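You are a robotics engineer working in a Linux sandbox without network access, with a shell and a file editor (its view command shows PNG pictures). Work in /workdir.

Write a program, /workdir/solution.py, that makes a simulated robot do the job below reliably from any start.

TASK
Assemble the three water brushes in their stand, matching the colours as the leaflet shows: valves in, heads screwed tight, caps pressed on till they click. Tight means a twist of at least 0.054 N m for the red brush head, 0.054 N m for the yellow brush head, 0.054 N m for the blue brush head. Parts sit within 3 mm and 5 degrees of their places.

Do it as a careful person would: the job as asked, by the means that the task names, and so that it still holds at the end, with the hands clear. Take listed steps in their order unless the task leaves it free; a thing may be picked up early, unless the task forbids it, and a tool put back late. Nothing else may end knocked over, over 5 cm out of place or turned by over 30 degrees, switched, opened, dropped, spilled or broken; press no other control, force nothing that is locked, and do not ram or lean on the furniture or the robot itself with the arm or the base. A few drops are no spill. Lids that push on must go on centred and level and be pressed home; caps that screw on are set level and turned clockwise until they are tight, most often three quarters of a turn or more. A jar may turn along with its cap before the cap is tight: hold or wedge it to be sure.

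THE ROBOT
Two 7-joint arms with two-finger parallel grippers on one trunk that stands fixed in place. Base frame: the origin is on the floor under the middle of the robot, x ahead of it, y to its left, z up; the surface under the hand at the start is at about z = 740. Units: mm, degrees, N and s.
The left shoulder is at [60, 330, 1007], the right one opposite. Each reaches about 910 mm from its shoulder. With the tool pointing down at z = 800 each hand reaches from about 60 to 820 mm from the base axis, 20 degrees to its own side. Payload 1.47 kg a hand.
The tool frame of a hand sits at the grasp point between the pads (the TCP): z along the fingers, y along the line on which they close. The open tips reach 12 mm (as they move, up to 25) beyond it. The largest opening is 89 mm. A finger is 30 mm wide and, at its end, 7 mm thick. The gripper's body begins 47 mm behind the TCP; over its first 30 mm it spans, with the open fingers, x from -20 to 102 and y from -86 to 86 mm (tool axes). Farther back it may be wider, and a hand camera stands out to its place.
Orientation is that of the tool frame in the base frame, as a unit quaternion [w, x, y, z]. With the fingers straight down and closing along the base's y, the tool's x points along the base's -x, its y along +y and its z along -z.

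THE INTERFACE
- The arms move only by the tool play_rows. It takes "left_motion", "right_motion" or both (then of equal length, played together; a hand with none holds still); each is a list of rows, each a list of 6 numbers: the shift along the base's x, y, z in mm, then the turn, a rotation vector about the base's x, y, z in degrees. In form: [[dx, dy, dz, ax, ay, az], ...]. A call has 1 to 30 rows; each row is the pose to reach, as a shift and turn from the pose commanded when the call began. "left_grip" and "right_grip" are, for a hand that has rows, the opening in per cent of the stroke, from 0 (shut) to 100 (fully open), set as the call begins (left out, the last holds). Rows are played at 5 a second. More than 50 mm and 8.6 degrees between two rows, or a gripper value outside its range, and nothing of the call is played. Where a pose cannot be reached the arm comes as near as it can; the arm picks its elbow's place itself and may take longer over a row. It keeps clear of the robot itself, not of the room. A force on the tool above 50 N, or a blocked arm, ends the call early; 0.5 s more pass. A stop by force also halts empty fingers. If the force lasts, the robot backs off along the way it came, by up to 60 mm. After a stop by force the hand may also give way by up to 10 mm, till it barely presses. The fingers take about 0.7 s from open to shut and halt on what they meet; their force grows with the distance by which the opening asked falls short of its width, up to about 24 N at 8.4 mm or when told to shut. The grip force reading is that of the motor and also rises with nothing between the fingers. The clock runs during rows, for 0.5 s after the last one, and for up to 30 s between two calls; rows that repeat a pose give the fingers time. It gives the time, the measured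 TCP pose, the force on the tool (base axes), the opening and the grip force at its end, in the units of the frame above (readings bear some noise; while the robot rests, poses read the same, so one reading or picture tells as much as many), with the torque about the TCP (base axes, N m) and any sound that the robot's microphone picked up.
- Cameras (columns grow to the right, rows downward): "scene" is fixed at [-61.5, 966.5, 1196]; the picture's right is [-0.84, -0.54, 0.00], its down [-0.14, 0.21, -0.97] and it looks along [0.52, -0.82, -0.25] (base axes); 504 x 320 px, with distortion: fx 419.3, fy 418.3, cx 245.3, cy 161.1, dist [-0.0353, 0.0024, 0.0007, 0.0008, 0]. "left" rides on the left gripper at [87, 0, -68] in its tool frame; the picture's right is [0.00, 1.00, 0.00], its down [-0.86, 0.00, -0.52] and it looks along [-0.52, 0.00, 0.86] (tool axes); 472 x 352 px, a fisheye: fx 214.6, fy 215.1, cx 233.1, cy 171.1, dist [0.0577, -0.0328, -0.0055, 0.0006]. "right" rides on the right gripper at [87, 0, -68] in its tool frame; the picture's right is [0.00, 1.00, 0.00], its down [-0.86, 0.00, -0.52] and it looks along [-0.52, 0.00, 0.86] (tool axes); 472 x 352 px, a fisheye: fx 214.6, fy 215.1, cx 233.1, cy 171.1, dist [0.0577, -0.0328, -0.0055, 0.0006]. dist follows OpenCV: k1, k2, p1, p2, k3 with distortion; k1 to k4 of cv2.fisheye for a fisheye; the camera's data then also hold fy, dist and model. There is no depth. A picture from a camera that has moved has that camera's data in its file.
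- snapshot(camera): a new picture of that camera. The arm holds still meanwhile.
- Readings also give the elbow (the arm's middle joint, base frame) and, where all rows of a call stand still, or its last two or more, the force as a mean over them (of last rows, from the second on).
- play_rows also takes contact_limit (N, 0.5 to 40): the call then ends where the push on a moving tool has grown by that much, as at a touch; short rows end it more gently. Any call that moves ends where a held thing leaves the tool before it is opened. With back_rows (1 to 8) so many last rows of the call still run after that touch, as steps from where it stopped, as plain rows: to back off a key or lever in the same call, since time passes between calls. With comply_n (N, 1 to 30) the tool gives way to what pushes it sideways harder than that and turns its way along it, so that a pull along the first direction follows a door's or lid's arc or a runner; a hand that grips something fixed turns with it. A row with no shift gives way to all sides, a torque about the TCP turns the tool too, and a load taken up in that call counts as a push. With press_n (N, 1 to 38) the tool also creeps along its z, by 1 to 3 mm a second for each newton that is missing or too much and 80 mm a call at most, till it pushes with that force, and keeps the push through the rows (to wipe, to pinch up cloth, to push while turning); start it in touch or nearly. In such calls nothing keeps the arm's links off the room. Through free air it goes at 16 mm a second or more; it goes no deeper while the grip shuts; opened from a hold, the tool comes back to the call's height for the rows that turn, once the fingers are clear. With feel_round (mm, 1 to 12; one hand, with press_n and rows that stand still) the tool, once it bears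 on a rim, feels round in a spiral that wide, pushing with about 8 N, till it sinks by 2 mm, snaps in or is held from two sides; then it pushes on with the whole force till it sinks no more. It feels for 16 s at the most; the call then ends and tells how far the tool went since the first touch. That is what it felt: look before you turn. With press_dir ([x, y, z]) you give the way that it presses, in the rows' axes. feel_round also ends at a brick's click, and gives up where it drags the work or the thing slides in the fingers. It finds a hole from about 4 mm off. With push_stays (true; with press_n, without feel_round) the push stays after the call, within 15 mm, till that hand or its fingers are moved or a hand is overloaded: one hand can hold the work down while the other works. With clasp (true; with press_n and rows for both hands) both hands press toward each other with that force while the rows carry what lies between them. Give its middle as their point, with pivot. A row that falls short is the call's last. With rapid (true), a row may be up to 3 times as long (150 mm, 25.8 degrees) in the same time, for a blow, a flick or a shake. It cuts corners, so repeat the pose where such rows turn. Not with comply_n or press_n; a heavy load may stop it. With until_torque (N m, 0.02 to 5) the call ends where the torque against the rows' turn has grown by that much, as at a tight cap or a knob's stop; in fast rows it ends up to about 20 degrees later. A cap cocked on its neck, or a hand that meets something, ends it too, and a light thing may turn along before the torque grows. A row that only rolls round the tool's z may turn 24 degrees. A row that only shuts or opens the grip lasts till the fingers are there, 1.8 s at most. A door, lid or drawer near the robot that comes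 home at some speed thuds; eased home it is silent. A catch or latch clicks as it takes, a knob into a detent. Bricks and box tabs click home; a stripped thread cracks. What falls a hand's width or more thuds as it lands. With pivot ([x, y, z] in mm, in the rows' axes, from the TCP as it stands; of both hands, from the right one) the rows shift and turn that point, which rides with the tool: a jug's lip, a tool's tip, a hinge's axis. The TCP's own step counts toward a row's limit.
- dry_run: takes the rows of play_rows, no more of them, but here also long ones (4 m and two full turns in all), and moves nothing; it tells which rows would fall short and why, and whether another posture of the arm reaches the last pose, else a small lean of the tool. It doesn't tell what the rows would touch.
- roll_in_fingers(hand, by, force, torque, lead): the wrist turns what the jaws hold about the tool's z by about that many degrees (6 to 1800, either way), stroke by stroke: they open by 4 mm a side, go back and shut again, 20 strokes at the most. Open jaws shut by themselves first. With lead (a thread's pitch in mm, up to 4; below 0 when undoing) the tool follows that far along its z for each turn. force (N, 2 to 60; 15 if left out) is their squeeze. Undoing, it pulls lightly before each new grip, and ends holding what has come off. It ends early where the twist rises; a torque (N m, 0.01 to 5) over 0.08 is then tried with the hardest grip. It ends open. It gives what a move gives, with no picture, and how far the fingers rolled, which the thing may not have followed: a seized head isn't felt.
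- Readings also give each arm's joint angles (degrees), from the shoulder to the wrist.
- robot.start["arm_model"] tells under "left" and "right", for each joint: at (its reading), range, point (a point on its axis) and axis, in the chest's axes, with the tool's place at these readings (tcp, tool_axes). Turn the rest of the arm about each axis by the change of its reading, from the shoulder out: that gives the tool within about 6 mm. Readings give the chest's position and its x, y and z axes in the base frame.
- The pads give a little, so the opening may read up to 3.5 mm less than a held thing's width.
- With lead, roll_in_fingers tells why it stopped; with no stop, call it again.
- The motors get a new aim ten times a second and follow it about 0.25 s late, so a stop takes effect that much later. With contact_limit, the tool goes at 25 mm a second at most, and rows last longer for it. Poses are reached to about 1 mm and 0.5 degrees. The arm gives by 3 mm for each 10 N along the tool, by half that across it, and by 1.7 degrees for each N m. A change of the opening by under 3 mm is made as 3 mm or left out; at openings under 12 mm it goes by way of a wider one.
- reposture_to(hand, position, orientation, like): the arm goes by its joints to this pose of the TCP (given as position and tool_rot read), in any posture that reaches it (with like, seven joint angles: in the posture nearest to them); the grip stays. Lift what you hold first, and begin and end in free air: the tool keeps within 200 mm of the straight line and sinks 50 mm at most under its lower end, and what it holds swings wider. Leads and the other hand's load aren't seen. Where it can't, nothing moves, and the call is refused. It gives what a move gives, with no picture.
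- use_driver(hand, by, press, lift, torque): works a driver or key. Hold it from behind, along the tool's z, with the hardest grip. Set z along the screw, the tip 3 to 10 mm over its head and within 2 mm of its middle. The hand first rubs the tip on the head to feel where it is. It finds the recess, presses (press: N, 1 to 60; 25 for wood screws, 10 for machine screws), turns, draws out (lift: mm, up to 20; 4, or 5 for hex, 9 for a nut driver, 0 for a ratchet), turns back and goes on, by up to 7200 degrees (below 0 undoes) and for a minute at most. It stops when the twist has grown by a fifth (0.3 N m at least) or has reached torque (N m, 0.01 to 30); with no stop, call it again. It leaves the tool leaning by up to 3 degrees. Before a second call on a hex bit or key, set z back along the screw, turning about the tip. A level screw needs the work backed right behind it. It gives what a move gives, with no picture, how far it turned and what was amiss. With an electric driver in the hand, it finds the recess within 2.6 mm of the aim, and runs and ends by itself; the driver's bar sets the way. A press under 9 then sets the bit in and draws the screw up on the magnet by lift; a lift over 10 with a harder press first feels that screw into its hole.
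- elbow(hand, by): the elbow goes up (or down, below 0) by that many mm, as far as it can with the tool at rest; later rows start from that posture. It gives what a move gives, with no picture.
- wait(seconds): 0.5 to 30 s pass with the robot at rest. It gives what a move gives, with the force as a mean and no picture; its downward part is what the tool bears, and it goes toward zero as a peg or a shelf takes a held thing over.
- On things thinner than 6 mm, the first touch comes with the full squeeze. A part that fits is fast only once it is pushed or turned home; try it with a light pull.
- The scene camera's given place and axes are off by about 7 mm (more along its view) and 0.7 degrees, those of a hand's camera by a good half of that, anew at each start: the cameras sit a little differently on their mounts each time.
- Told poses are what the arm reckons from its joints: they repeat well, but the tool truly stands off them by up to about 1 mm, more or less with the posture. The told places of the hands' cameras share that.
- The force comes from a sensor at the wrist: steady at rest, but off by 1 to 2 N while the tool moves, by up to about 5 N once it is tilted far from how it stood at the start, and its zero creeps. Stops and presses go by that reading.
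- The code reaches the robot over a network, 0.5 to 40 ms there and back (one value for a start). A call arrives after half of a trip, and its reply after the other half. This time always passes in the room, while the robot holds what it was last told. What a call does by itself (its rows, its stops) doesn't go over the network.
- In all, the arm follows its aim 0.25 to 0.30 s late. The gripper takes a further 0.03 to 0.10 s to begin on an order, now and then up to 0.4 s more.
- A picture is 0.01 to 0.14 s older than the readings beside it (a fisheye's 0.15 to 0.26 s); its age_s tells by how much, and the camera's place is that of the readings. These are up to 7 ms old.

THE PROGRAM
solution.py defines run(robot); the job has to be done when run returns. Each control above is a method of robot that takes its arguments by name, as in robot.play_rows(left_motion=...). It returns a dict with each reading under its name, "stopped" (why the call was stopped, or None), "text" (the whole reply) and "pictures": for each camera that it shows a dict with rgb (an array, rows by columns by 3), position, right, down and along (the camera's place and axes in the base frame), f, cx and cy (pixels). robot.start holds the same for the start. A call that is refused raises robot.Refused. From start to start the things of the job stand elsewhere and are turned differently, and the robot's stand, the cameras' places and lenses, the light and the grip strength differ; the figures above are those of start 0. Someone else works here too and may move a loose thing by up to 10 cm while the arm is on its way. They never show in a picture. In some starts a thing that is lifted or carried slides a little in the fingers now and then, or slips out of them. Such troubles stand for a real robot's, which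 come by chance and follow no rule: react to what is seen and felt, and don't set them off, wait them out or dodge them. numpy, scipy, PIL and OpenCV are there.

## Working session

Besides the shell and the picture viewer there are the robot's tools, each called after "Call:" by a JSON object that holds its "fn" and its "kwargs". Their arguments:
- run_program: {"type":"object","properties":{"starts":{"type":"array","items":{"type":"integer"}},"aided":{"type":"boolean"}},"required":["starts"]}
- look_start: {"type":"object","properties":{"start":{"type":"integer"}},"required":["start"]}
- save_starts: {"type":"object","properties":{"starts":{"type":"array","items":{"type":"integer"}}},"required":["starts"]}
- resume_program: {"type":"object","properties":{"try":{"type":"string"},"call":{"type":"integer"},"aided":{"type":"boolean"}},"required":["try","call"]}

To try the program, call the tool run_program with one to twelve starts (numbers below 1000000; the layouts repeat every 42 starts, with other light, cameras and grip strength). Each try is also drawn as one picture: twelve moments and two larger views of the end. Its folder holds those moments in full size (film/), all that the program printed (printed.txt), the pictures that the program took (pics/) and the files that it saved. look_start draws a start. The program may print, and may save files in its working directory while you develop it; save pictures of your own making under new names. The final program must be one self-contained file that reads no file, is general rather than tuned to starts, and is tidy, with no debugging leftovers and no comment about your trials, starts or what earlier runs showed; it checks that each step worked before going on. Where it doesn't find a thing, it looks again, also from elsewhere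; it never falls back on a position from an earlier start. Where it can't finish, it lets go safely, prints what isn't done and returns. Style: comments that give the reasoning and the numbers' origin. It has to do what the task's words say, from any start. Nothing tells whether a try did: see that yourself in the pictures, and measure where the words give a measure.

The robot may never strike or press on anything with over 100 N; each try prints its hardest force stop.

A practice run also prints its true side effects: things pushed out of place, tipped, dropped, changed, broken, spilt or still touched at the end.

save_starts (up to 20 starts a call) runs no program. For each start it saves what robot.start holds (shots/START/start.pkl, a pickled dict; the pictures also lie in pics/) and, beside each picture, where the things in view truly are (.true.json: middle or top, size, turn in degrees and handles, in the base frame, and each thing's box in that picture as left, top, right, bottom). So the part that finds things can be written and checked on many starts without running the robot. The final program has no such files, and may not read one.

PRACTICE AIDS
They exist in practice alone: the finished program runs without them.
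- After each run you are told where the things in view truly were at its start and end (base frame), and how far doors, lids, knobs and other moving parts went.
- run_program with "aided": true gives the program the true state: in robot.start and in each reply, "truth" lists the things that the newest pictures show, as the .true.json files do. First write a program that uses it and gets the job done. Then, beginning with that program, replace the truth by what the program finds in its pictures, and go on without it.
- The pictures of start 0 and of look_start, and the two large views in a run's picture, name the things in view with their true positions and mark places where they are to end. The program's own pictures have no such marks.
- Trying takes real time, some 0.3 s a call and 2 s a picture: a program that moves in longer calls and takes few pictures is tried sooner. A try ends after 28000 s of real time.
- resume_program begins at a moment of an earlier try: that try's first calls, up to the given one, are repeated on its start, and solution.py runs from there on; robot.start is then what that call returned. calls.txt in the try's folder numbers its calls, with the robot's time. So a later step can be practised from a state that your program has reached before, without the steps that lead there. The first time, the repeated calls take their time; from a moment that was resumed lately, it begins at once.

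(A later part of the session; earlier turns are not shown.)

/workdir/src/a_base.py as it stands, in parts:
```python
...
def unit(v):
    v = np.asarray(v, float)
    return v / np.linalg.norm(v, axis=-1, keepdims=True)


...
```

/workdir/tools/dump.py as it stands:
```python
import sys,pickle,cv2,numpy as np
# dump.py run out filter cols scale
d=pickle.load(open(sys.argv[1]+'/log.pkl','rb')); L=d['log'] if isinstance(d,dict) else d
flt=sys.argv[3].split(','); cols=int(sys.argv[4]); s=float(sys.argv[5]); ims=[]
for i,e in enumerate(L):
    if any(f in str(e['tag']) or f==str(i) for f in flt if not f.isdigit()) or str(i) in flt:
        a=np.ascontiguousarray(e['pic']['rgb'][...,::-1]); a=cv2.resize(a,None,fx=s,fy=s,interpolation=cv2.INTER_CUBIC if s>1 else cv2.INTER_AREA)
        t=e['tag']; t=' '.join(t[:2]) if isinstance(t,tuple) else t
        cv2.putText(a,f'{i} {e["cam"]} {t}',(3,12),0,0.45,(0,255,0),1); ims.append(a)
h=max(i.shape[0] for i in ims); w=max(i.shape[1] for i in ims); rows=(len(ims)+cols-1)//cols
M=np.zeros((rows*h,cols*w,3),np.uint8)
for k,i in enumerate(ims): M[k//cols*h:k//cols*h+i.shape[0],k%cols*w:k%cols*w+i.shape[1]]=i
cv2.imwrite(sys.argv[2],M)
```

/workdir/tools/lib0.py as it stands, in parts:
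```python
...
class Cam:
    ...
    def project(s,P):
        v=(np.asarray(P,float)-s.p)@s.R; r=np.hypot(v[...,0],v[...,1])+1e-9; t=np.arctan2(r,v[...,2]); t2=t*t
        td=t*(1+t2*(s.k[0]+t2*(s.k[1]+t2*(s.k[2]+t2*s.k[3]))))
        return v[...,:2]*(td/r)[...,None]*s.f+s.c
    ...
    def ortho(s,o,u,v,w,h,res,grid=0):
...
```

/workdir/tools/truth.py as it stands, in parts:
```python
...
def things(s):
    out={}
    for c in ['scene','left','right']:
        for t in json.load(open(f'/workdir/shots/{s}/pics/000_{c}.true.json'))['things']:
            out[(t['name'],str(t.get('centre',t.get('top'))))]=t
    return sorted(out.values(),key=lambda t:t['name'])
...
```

View /workdir/v/a.png

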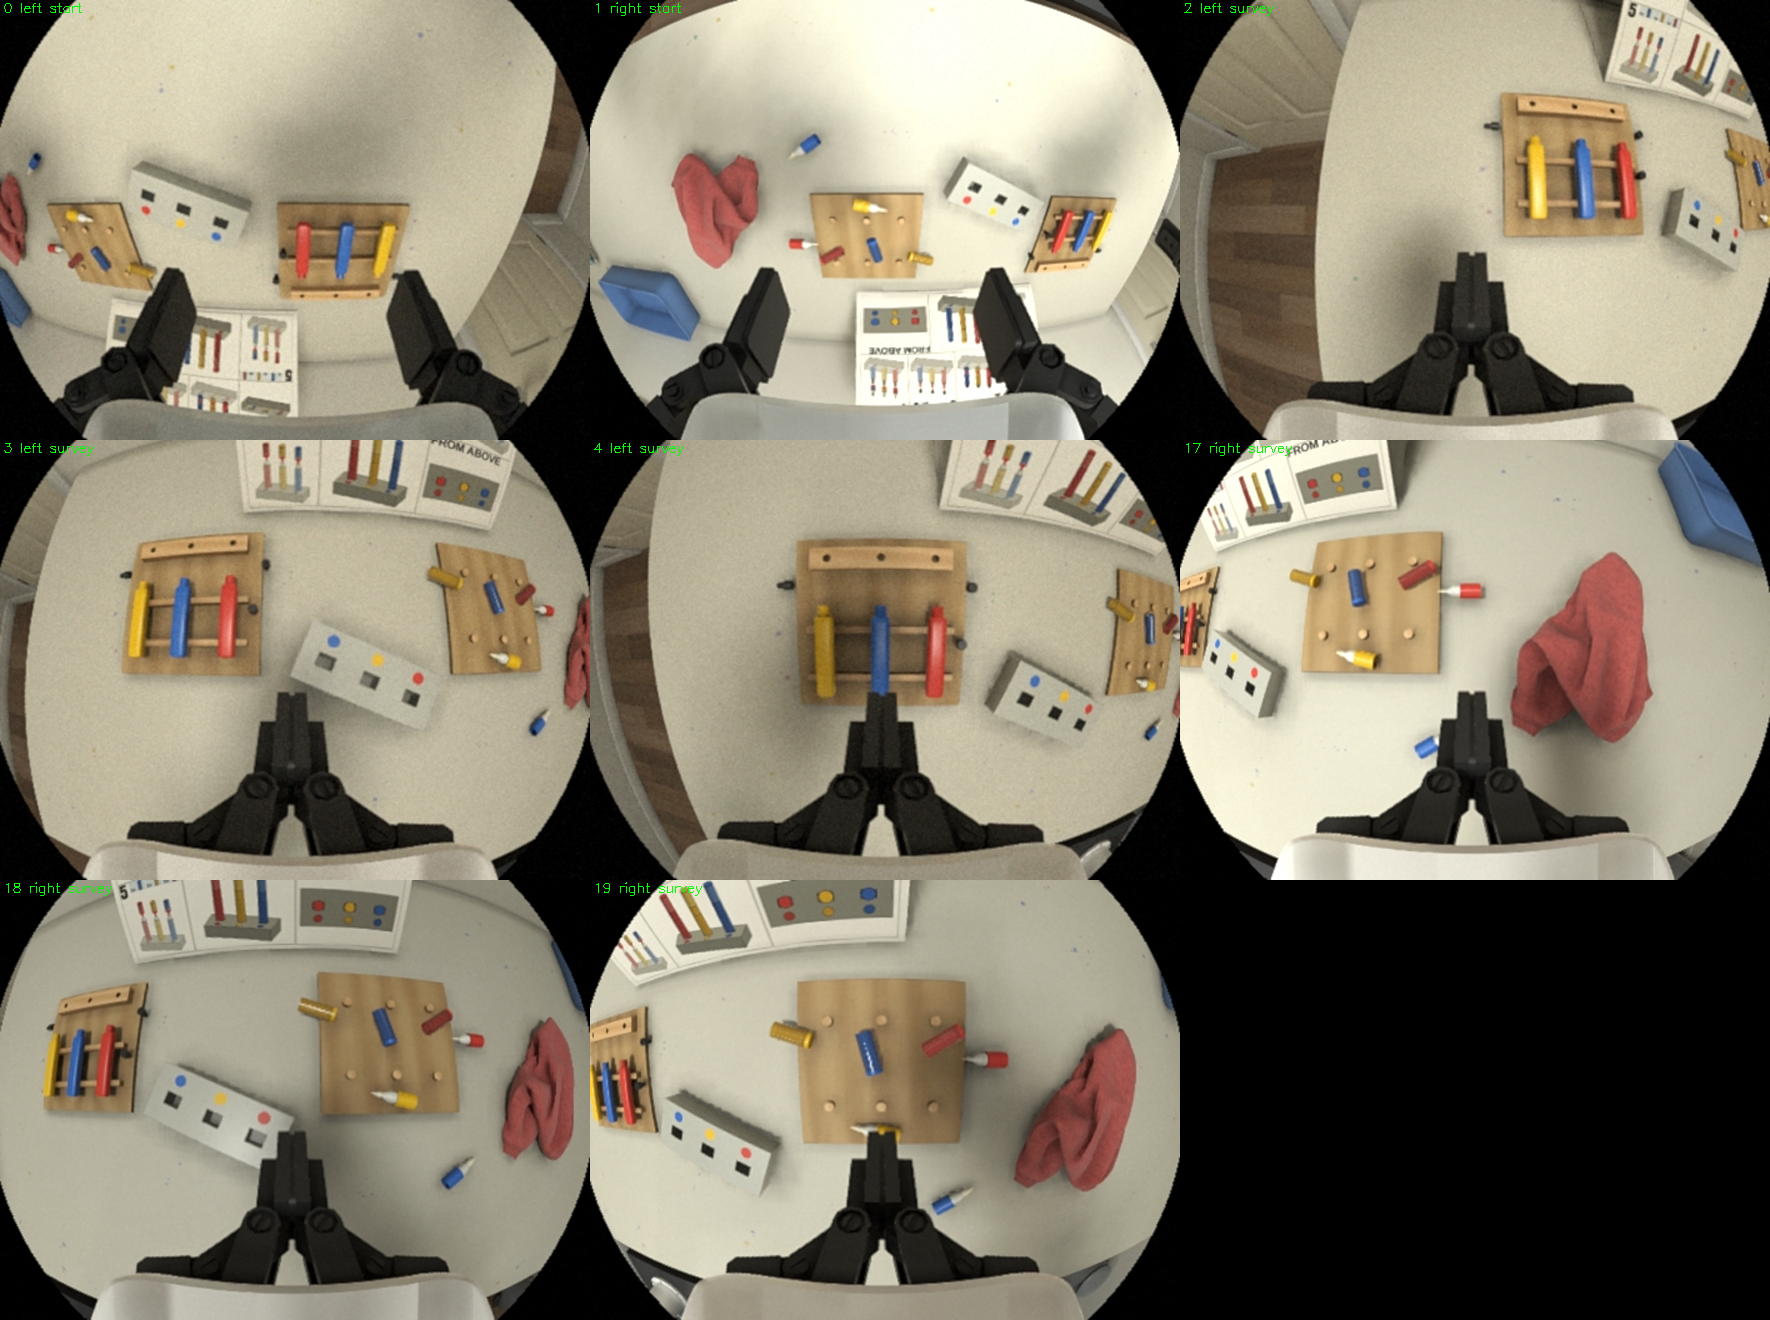

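View /workdir/v/b.png

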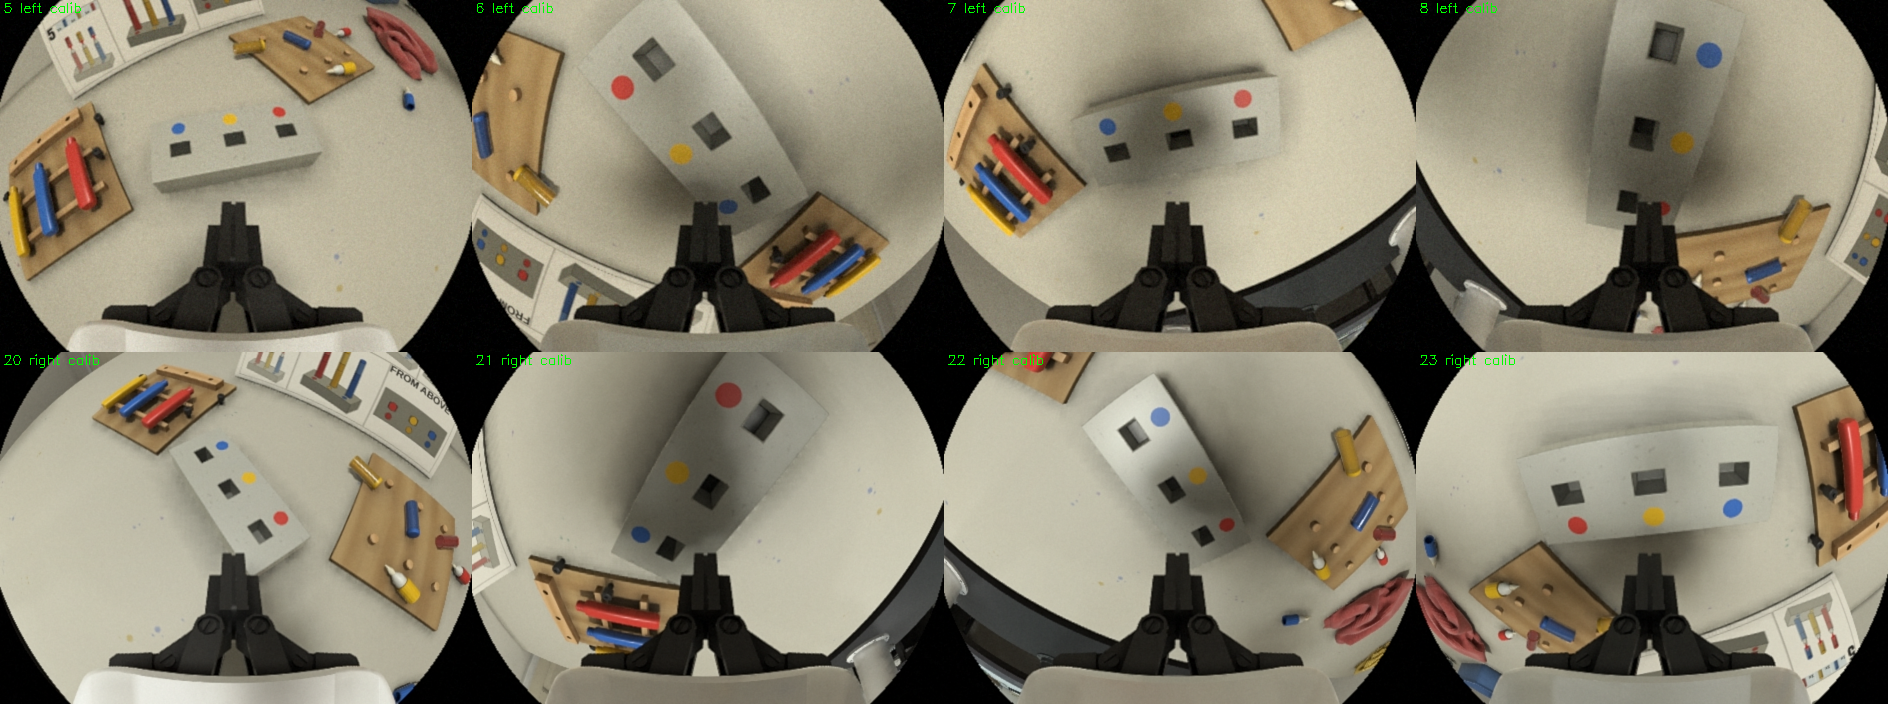

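```bash
cd /workdir && python3 tools/dump.py runs/015_start3 v/a.png top,end,obl 4 1
```

```text
(no output)
```

View /workdir/v/a.png

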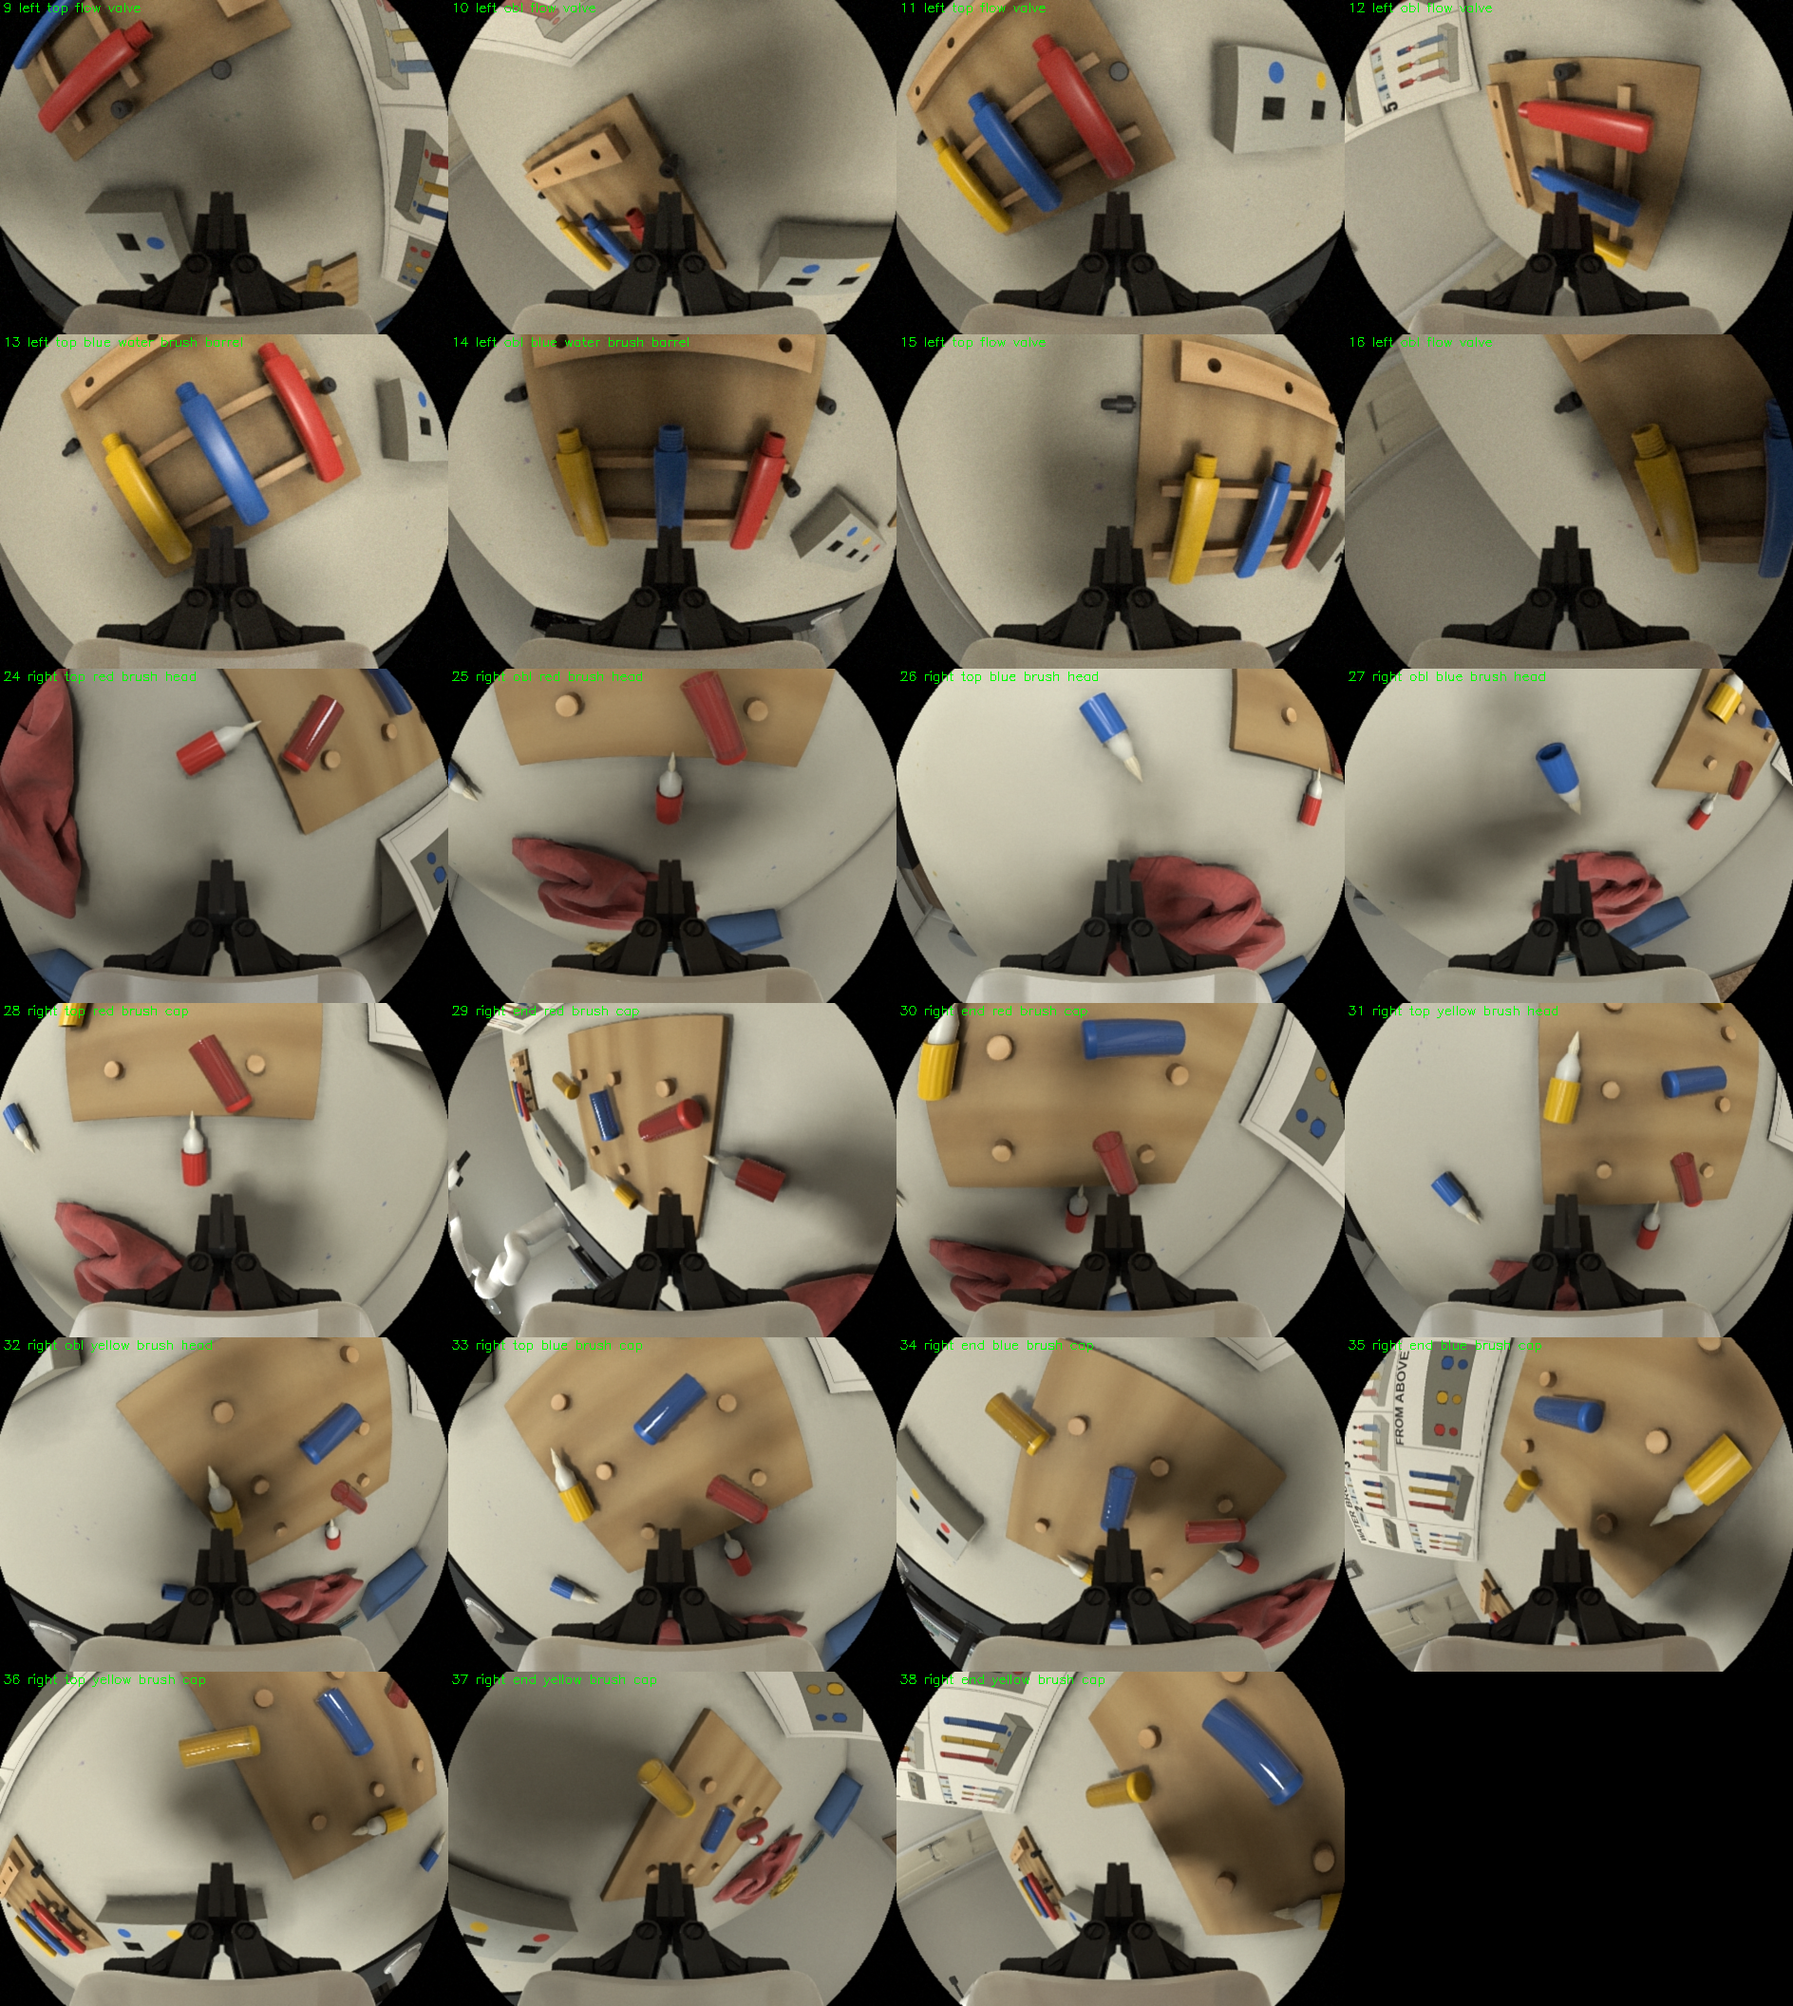

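```bash
cd /workdir && cat > tools/zoom.py <<'E'
import sys,pickle,cv2,numpy as np
sys.path.insert(0,'/workdir/tools'); from lib0 import *
# zoom.py out filter size runs...
ims=[]
for r in sys.argv[4:]:
    d=pickle.load(open(r+'/log.pkl','rb'))
    for i,e in enumerate(d['log']):
        if isinstance(e['tag'],tuple) and sys.argv[2] in e['tag'][1]:
            c=Cam(e['pic']); o=np.array(e['tag'][2]); ray=unit(o-c.p); u=unit(np.cross(ray,-c.R[:,1])); v=np.cross(ray,u); S=float(sys.argv[3])
            a=np.ascontiguousarray(c.ortho(o,u,v,S,S,S/240)[:240,:240,::-1]); a=cv2.resize(a,(240,240))
            cv2.putText(a,f'{r[-2:]} {i} {e["tag"][0]}',(3,12),0,0.45,(0,255,0),1); ims.append(a)
cols=7; rows=(len(ims)+cols-1)//cols; M=np.zeros((rows*240,cols*240,3),np.uint8)
for k,i in enumerate(ims): M[k//cols*240:k//cols*240+240,k%cols*240:k%cols*240+240]=i
cv2.imwrite(sys.argv[1],M)
E
python3 tools/zoom.py v/a.png cap 80 runs/015_start{3,4,18}; python3 tools/zoom.py v/b.png valve 45 runs/015_start{3,4,18}
```

```text
(no output)
```

View /workdir/v/a.png

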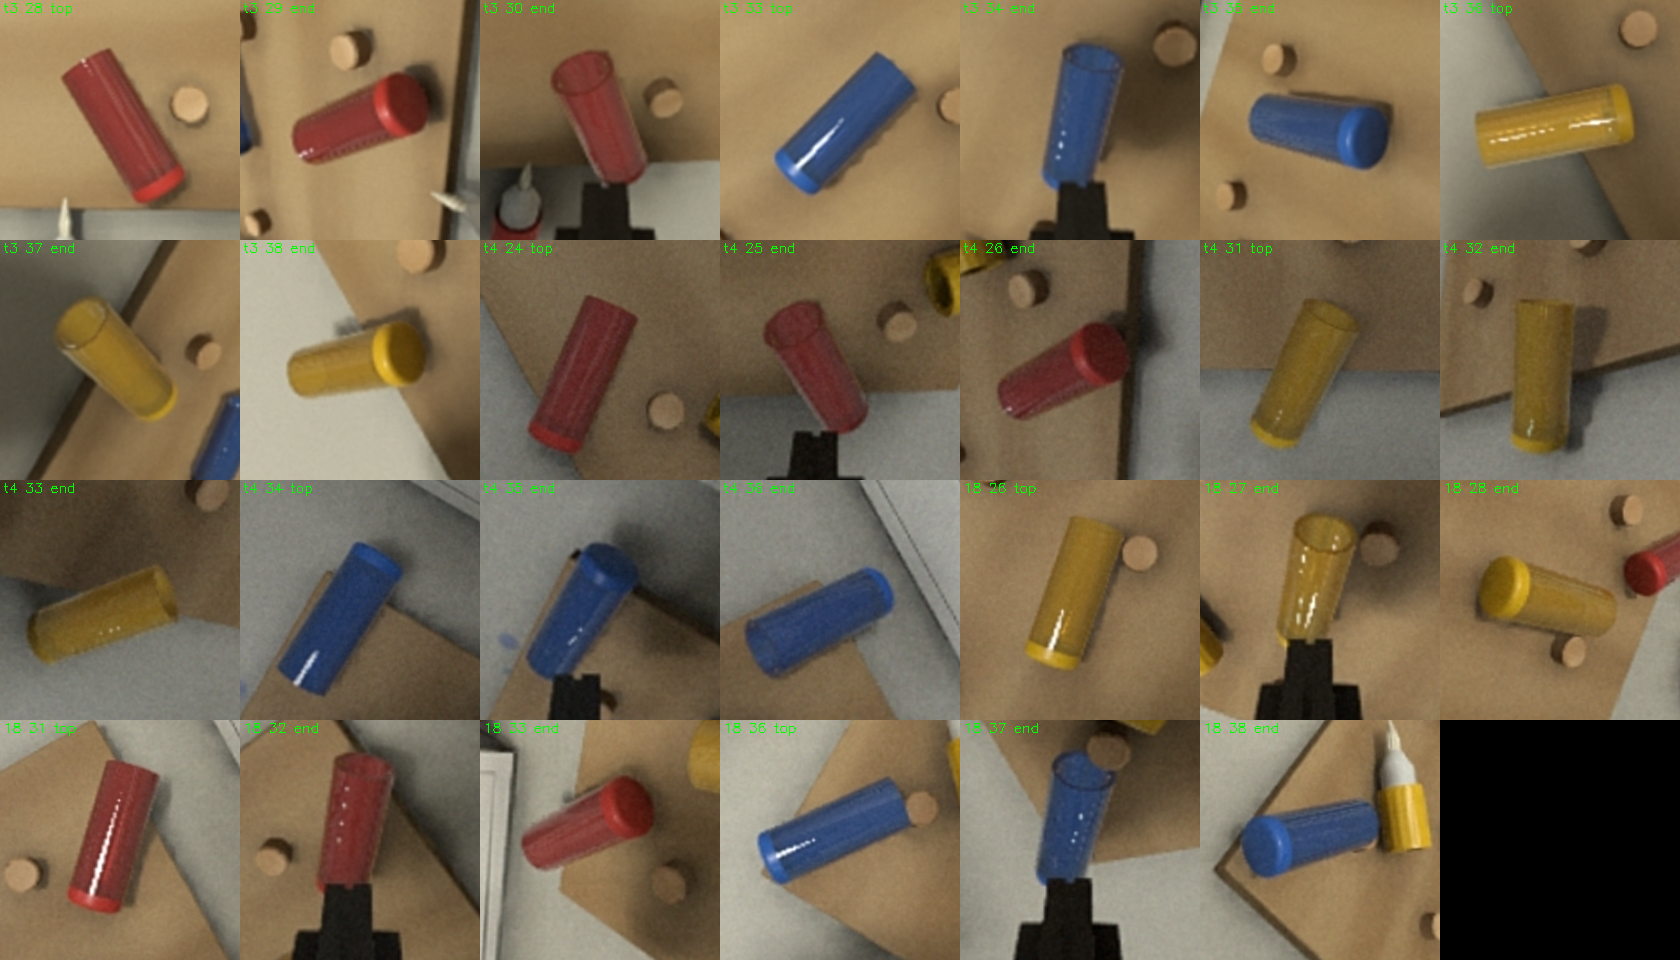

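View /workdir/v/b.png

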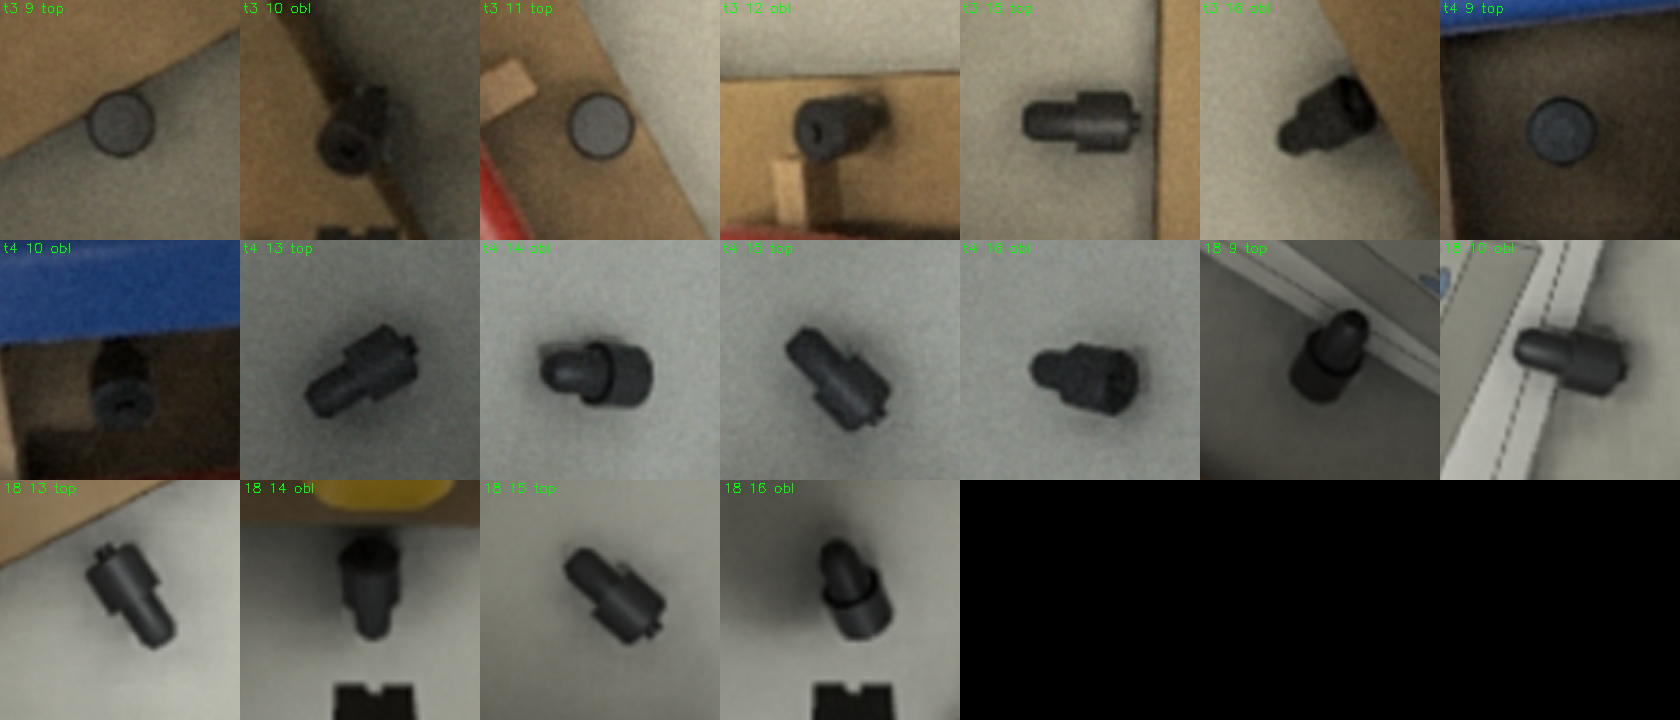

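```bash
cd /workdir
cat > exp/col.py <<'E'
import sys; sys.path.insert(0,'/workdir/tools'); from lib0 import *; from truth import things
S={}
def add(k,v): S.setdefault(k,[]).append(v)
for s in list(range(44))+[84,85]:
    d=pickle.load(open(f'/workdir/shots/{s}/start.pkl','rb')); T=things(s)
    for h in('left','right'):
        c=Cam(d['pictures'][h]); im=c.rgb.astype(float)
        P=np.array([[x,y,740] for x in range(400,760,10) for y in range(-400,400,10)]); uv=c.project(P).round().astype(int)
        ok=(uv[:,0]>20)&(uv[:,0]<450)&(uv[:,1]>5)&(uv[:,1]<205); px=im[uv[ok,1],uv[ok,0]]; px=px[px.max(1)<250]
        wb=np.median(px/px.sum(1,keepdims=True),0)*3; add('wb',wb*np.median(px)); im=im/wb
        for t in T:
            if 'centre' not in t: continue
            n=t['name']; p=np.array(t['centre'],float)
            if (p[1]>0)!=(h=='left') and 'stand' not in n: continue
            if 'head' in n:
                ps=[p+sg*hv(t['yaw']+90)*16 for sg in(1,-1)]
            elif 'board' in n: ps=[[p[0]+10,p[1]+30,749]]
            elif 'stand' in n: ps=[p+hv(t['yaw'])*28+Z*18]
            else: ps=[p]
            uv=c.project(np.array(ps)).round().astype(int)
            if (uv[:,1]>215).any() or (uv<3).any() or (uv[:,0]>468).any(): continue
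            v=[np.median(im[b-1:b+2,a-1:a+2].reshape(-1,3),0) for a,b in uv]; v=max(v,key=lambda v:np.ptp(v)/v.max())
            add(n,v)
for k,v in sorted(S.items()):
    v=np.array(v); hsv=cv2.cvtColor(v[None].astype(np.float32),cv2.COLOR_RGB2HSV)[0]; hsv[:,0]=(hsv[:,0]+60)%360-60
    q=[2,10,50,90,98]
    print(k.ljust(28),len(v),'h',np.percentile(hsv[:,0],q).round(),'s',np.percentile(hsv[:,1],q),'v',np.percentile(hsv[:,2],q).round())
E
python3 exp/col.py
```

```text
blue brush cap               34 h [nan nan nan nan nan] s [nan nan nan nan nan] v [nan nan nan nan nan]
blue brush head              27 h [nan nan nan nan nan] s [nan nan nan nan nan] v [nan nan nan nan nan]
blue water brush barrel      40 h [nan nan nan nan nan] s [nan nan nan nan nan] v [nan nan nan nan nan]
flow valve                   55 h [nan nan nan nan nan] s [nan nan nan nan nan] v [nan nan nan nan nan]
red brush cap                27 h [nan nan nan nan nan] s [nan nan nan nan nan] v [nan nan nan nan nan]
red brush head               27 h [nan nan nan nan nan] s [nan nan nan nan nan] v [nan nan nan nan nan]
red painting shirt           14 h [nan nan nan nan nan] s [nan nan nan nan nan] v [nan nan nan nan nan]
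red water brush barrel       41 h [nan nan nan nan nan] s [nan nan nan nan nan] v [nan nan nan nan nan]
water brush parts board      67 h [nan nan nan nan nan] s [nan nan nan nan nan] v [nan nan nan nan nan]
water brush stand            82 h [nan nan nan nan nan] s [nan nan nan nan nan] v [nan nan nan nan nan]
wb                           92 h [nan nan nan nan nan] s [nan nan nan nan nan] v [nan nan nan nan nan]
yellow brush cap             26 h [nan nan nan nan nan] s [nan nan nan nan nan] v [nan nan nan nan nan]
yellow brush head            29 h [nan nan nan nan nan] s [nan nan nan nan nan] v [nan nan nan nan nan]
yellow water brush barrel    40 h [nan nan nan nan nan] s [nan nan nan nan nan] v [nan nan nan nan nan]/workdir/exp/col.py:10: RuntimeWarning: invalid value encountered in divide
  wb=np.median(px/px.sum(1,keepdims=True),0)*3; add('wb',wb*np.median(px)); im=im/wb
```

View /workdir/v/lay0.png

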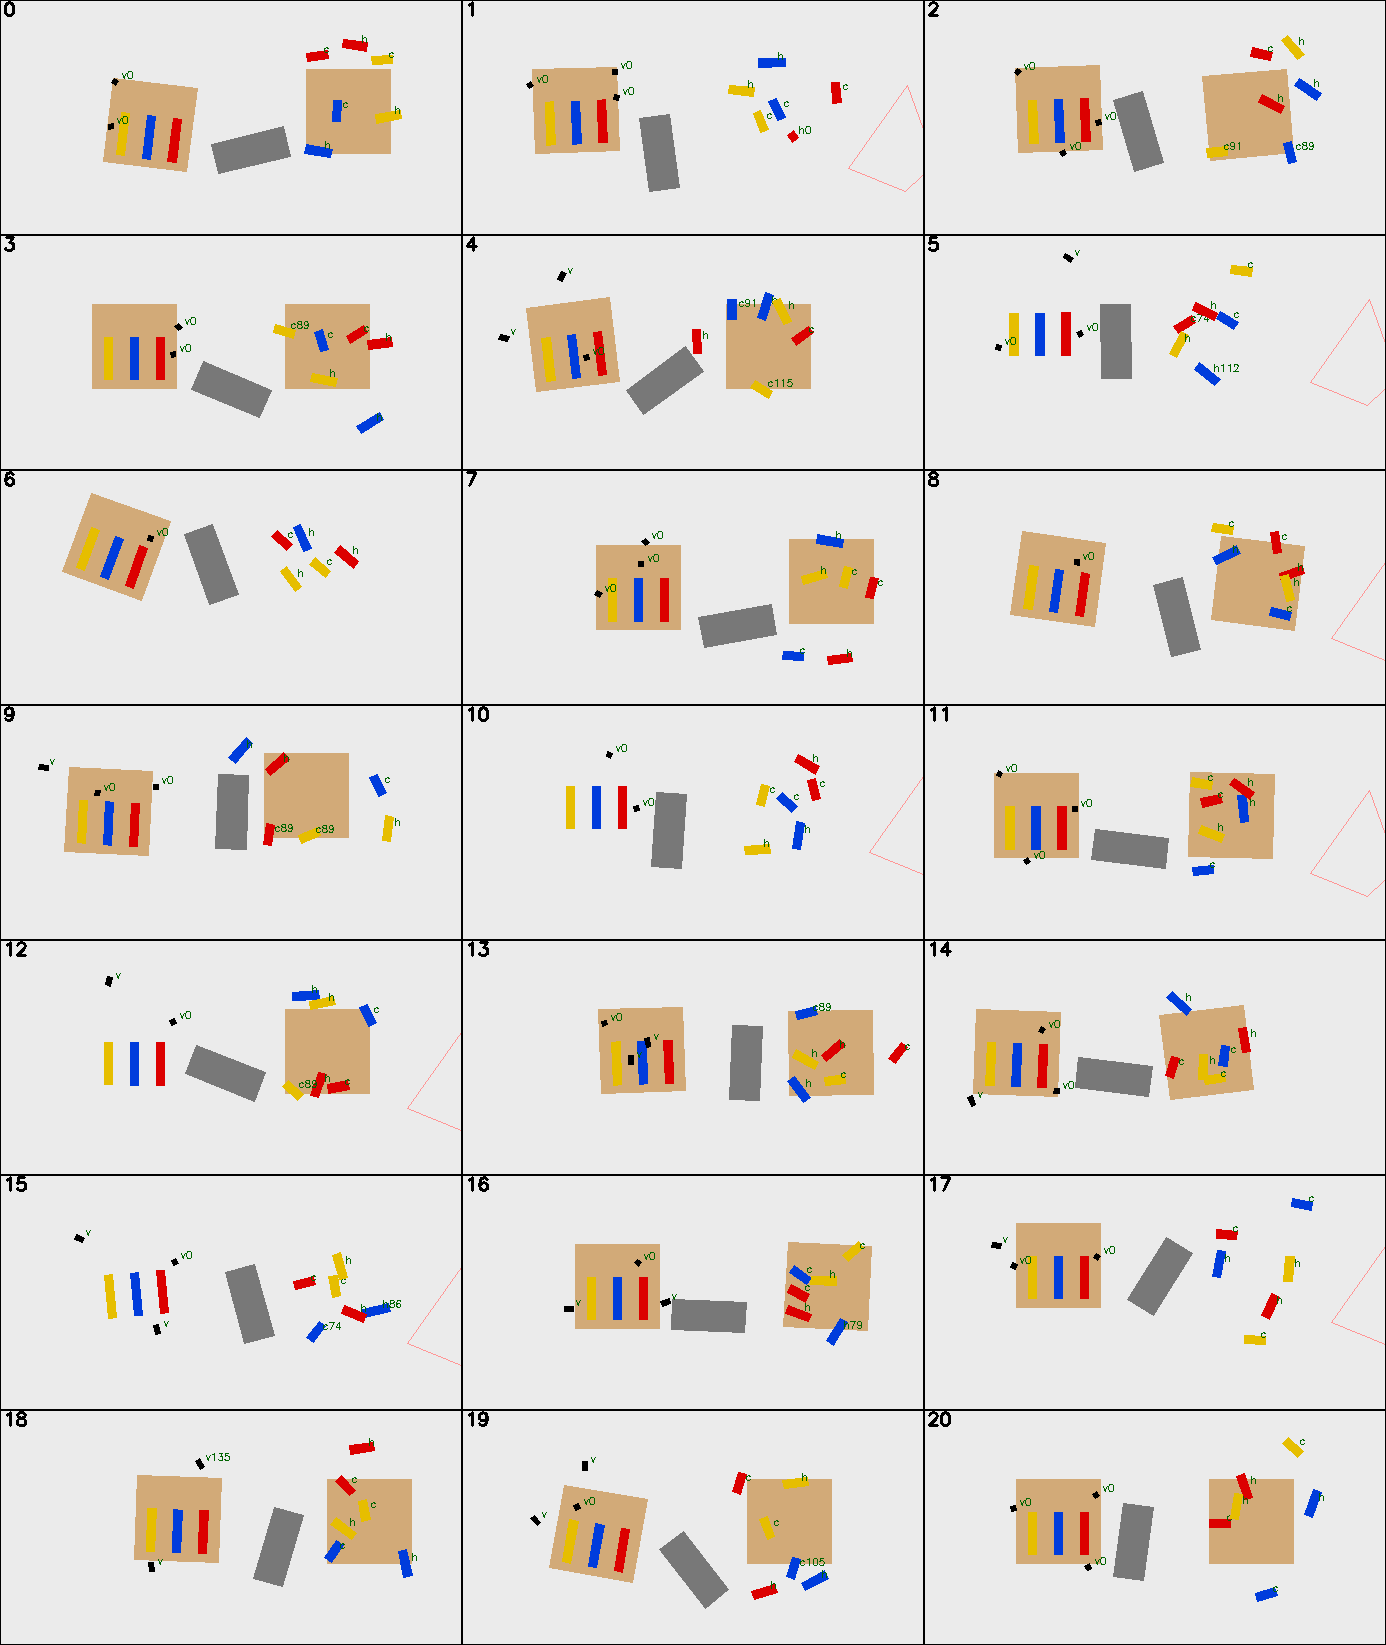

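```bash
cd /workdir && sed -i 's/px=px\[px.max(1)<250\]/px=px[(px.max(1)<250)\&(px.max(1)>60)]/' exp/col.py && python3 exp/col.py && python3 - <<'E'
import pickle,cv2,numpy as np
ims=[cv2.resize(pickle.load(open(f'/workdir/shots/{s}/start.pkl','rb'))['pictures']['right' if s%2 else 'left']['rgb'][...,::-1].copy(),None,fx=.55,fy=.55,interpolation=cv2.INTER_AREA) for s in range(42)]
cv2.imwrite('/workdir/v/a.png',np.vstack([np.hstack(ims[i:i+7]) for i in range(0,42,7)]))
E
```

```text
blue brush cap               34 h [197. 222. 223. 228. 236.] s [0.15 0.36 0.54 0.59 0.6 ] v [ 88. 101. 133. 167. 186.]
blue brush head              27 h [130. 220. 221. 222. 225.] s [0.38 0.56 0.65 0.69 0.7 ] v [ 96. 131. 159. 197. 217.]
blue water brush barrel      40 h [219. 220. 221. 222. 222.] s [0.61 0.63 0.68 0.7  0.7 ] v [144. 150. 190. 236. 248.]
flow valve                   55 h [-12.  12.  32. 230. 272.] s [0.01 0.02 0.09 0.35 0.57] v [ 34.  36.  57. 120. 178.]
red brush cap                27 h [-17. -10.   0.  10.  17.] s [0.24 0.28 0.52 0.56 0.59] v [ 82. 100. 137. 167. 207.]
red brush head               27 h [-1.  0.  2. 25. 32.] s [0.32 0.37 0.63 0.67 0.69] v [ 75. 102. 159. 196. 198.]
red painting shirt           14 h [-4. -3. -2.  1.  1.] s [0.43 0.45 0.47 0.54 0.55] v [ 72.  86. 118. 147. 190.]
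red water brush barrel       41 h [-3.  0.  1.  2.  3.] s [0.53 0.61 0.64 0.65 0.69] v [139. 156. 188. 227. 239.]
water brush parts board      67 h [ 29.  30.  33.  39. 233.] s [0.12 0.32 0.35 0.38 0.54] v [ 89. 121. 151. 185. 201.]
water brush stand            82 h [182. 203. 211. 218. 226.] s [0.02 0.03 0.04 0.05 0.05] v [100. 152. 183. 215. 231.]
wb                           92 h [ 32.  35.  44.  75. 135.] s [0.04 0.08 0.14 0.21 0.24] v [140. 150. 176. 203. 220.]
yellow brush cap             26 h [36. 40. 41. 42. 42.] s [0.38 0.52 0.63 0.67 0.68] v [116. 134. 151. 182. 202.]
yellow brush head            29 h [40. 44. 46. 46. 48.] s [0.54 0.64 0.72 0.77 0.79] v [ 89. 140. 189. 225. 237.]
yellow water brush barrel    40 h [45. 46. 47. 51. 53.] s [0.69 0.7  0.76 0.79 0.8 ] v [147. 169. 211. 239. 246.]
```

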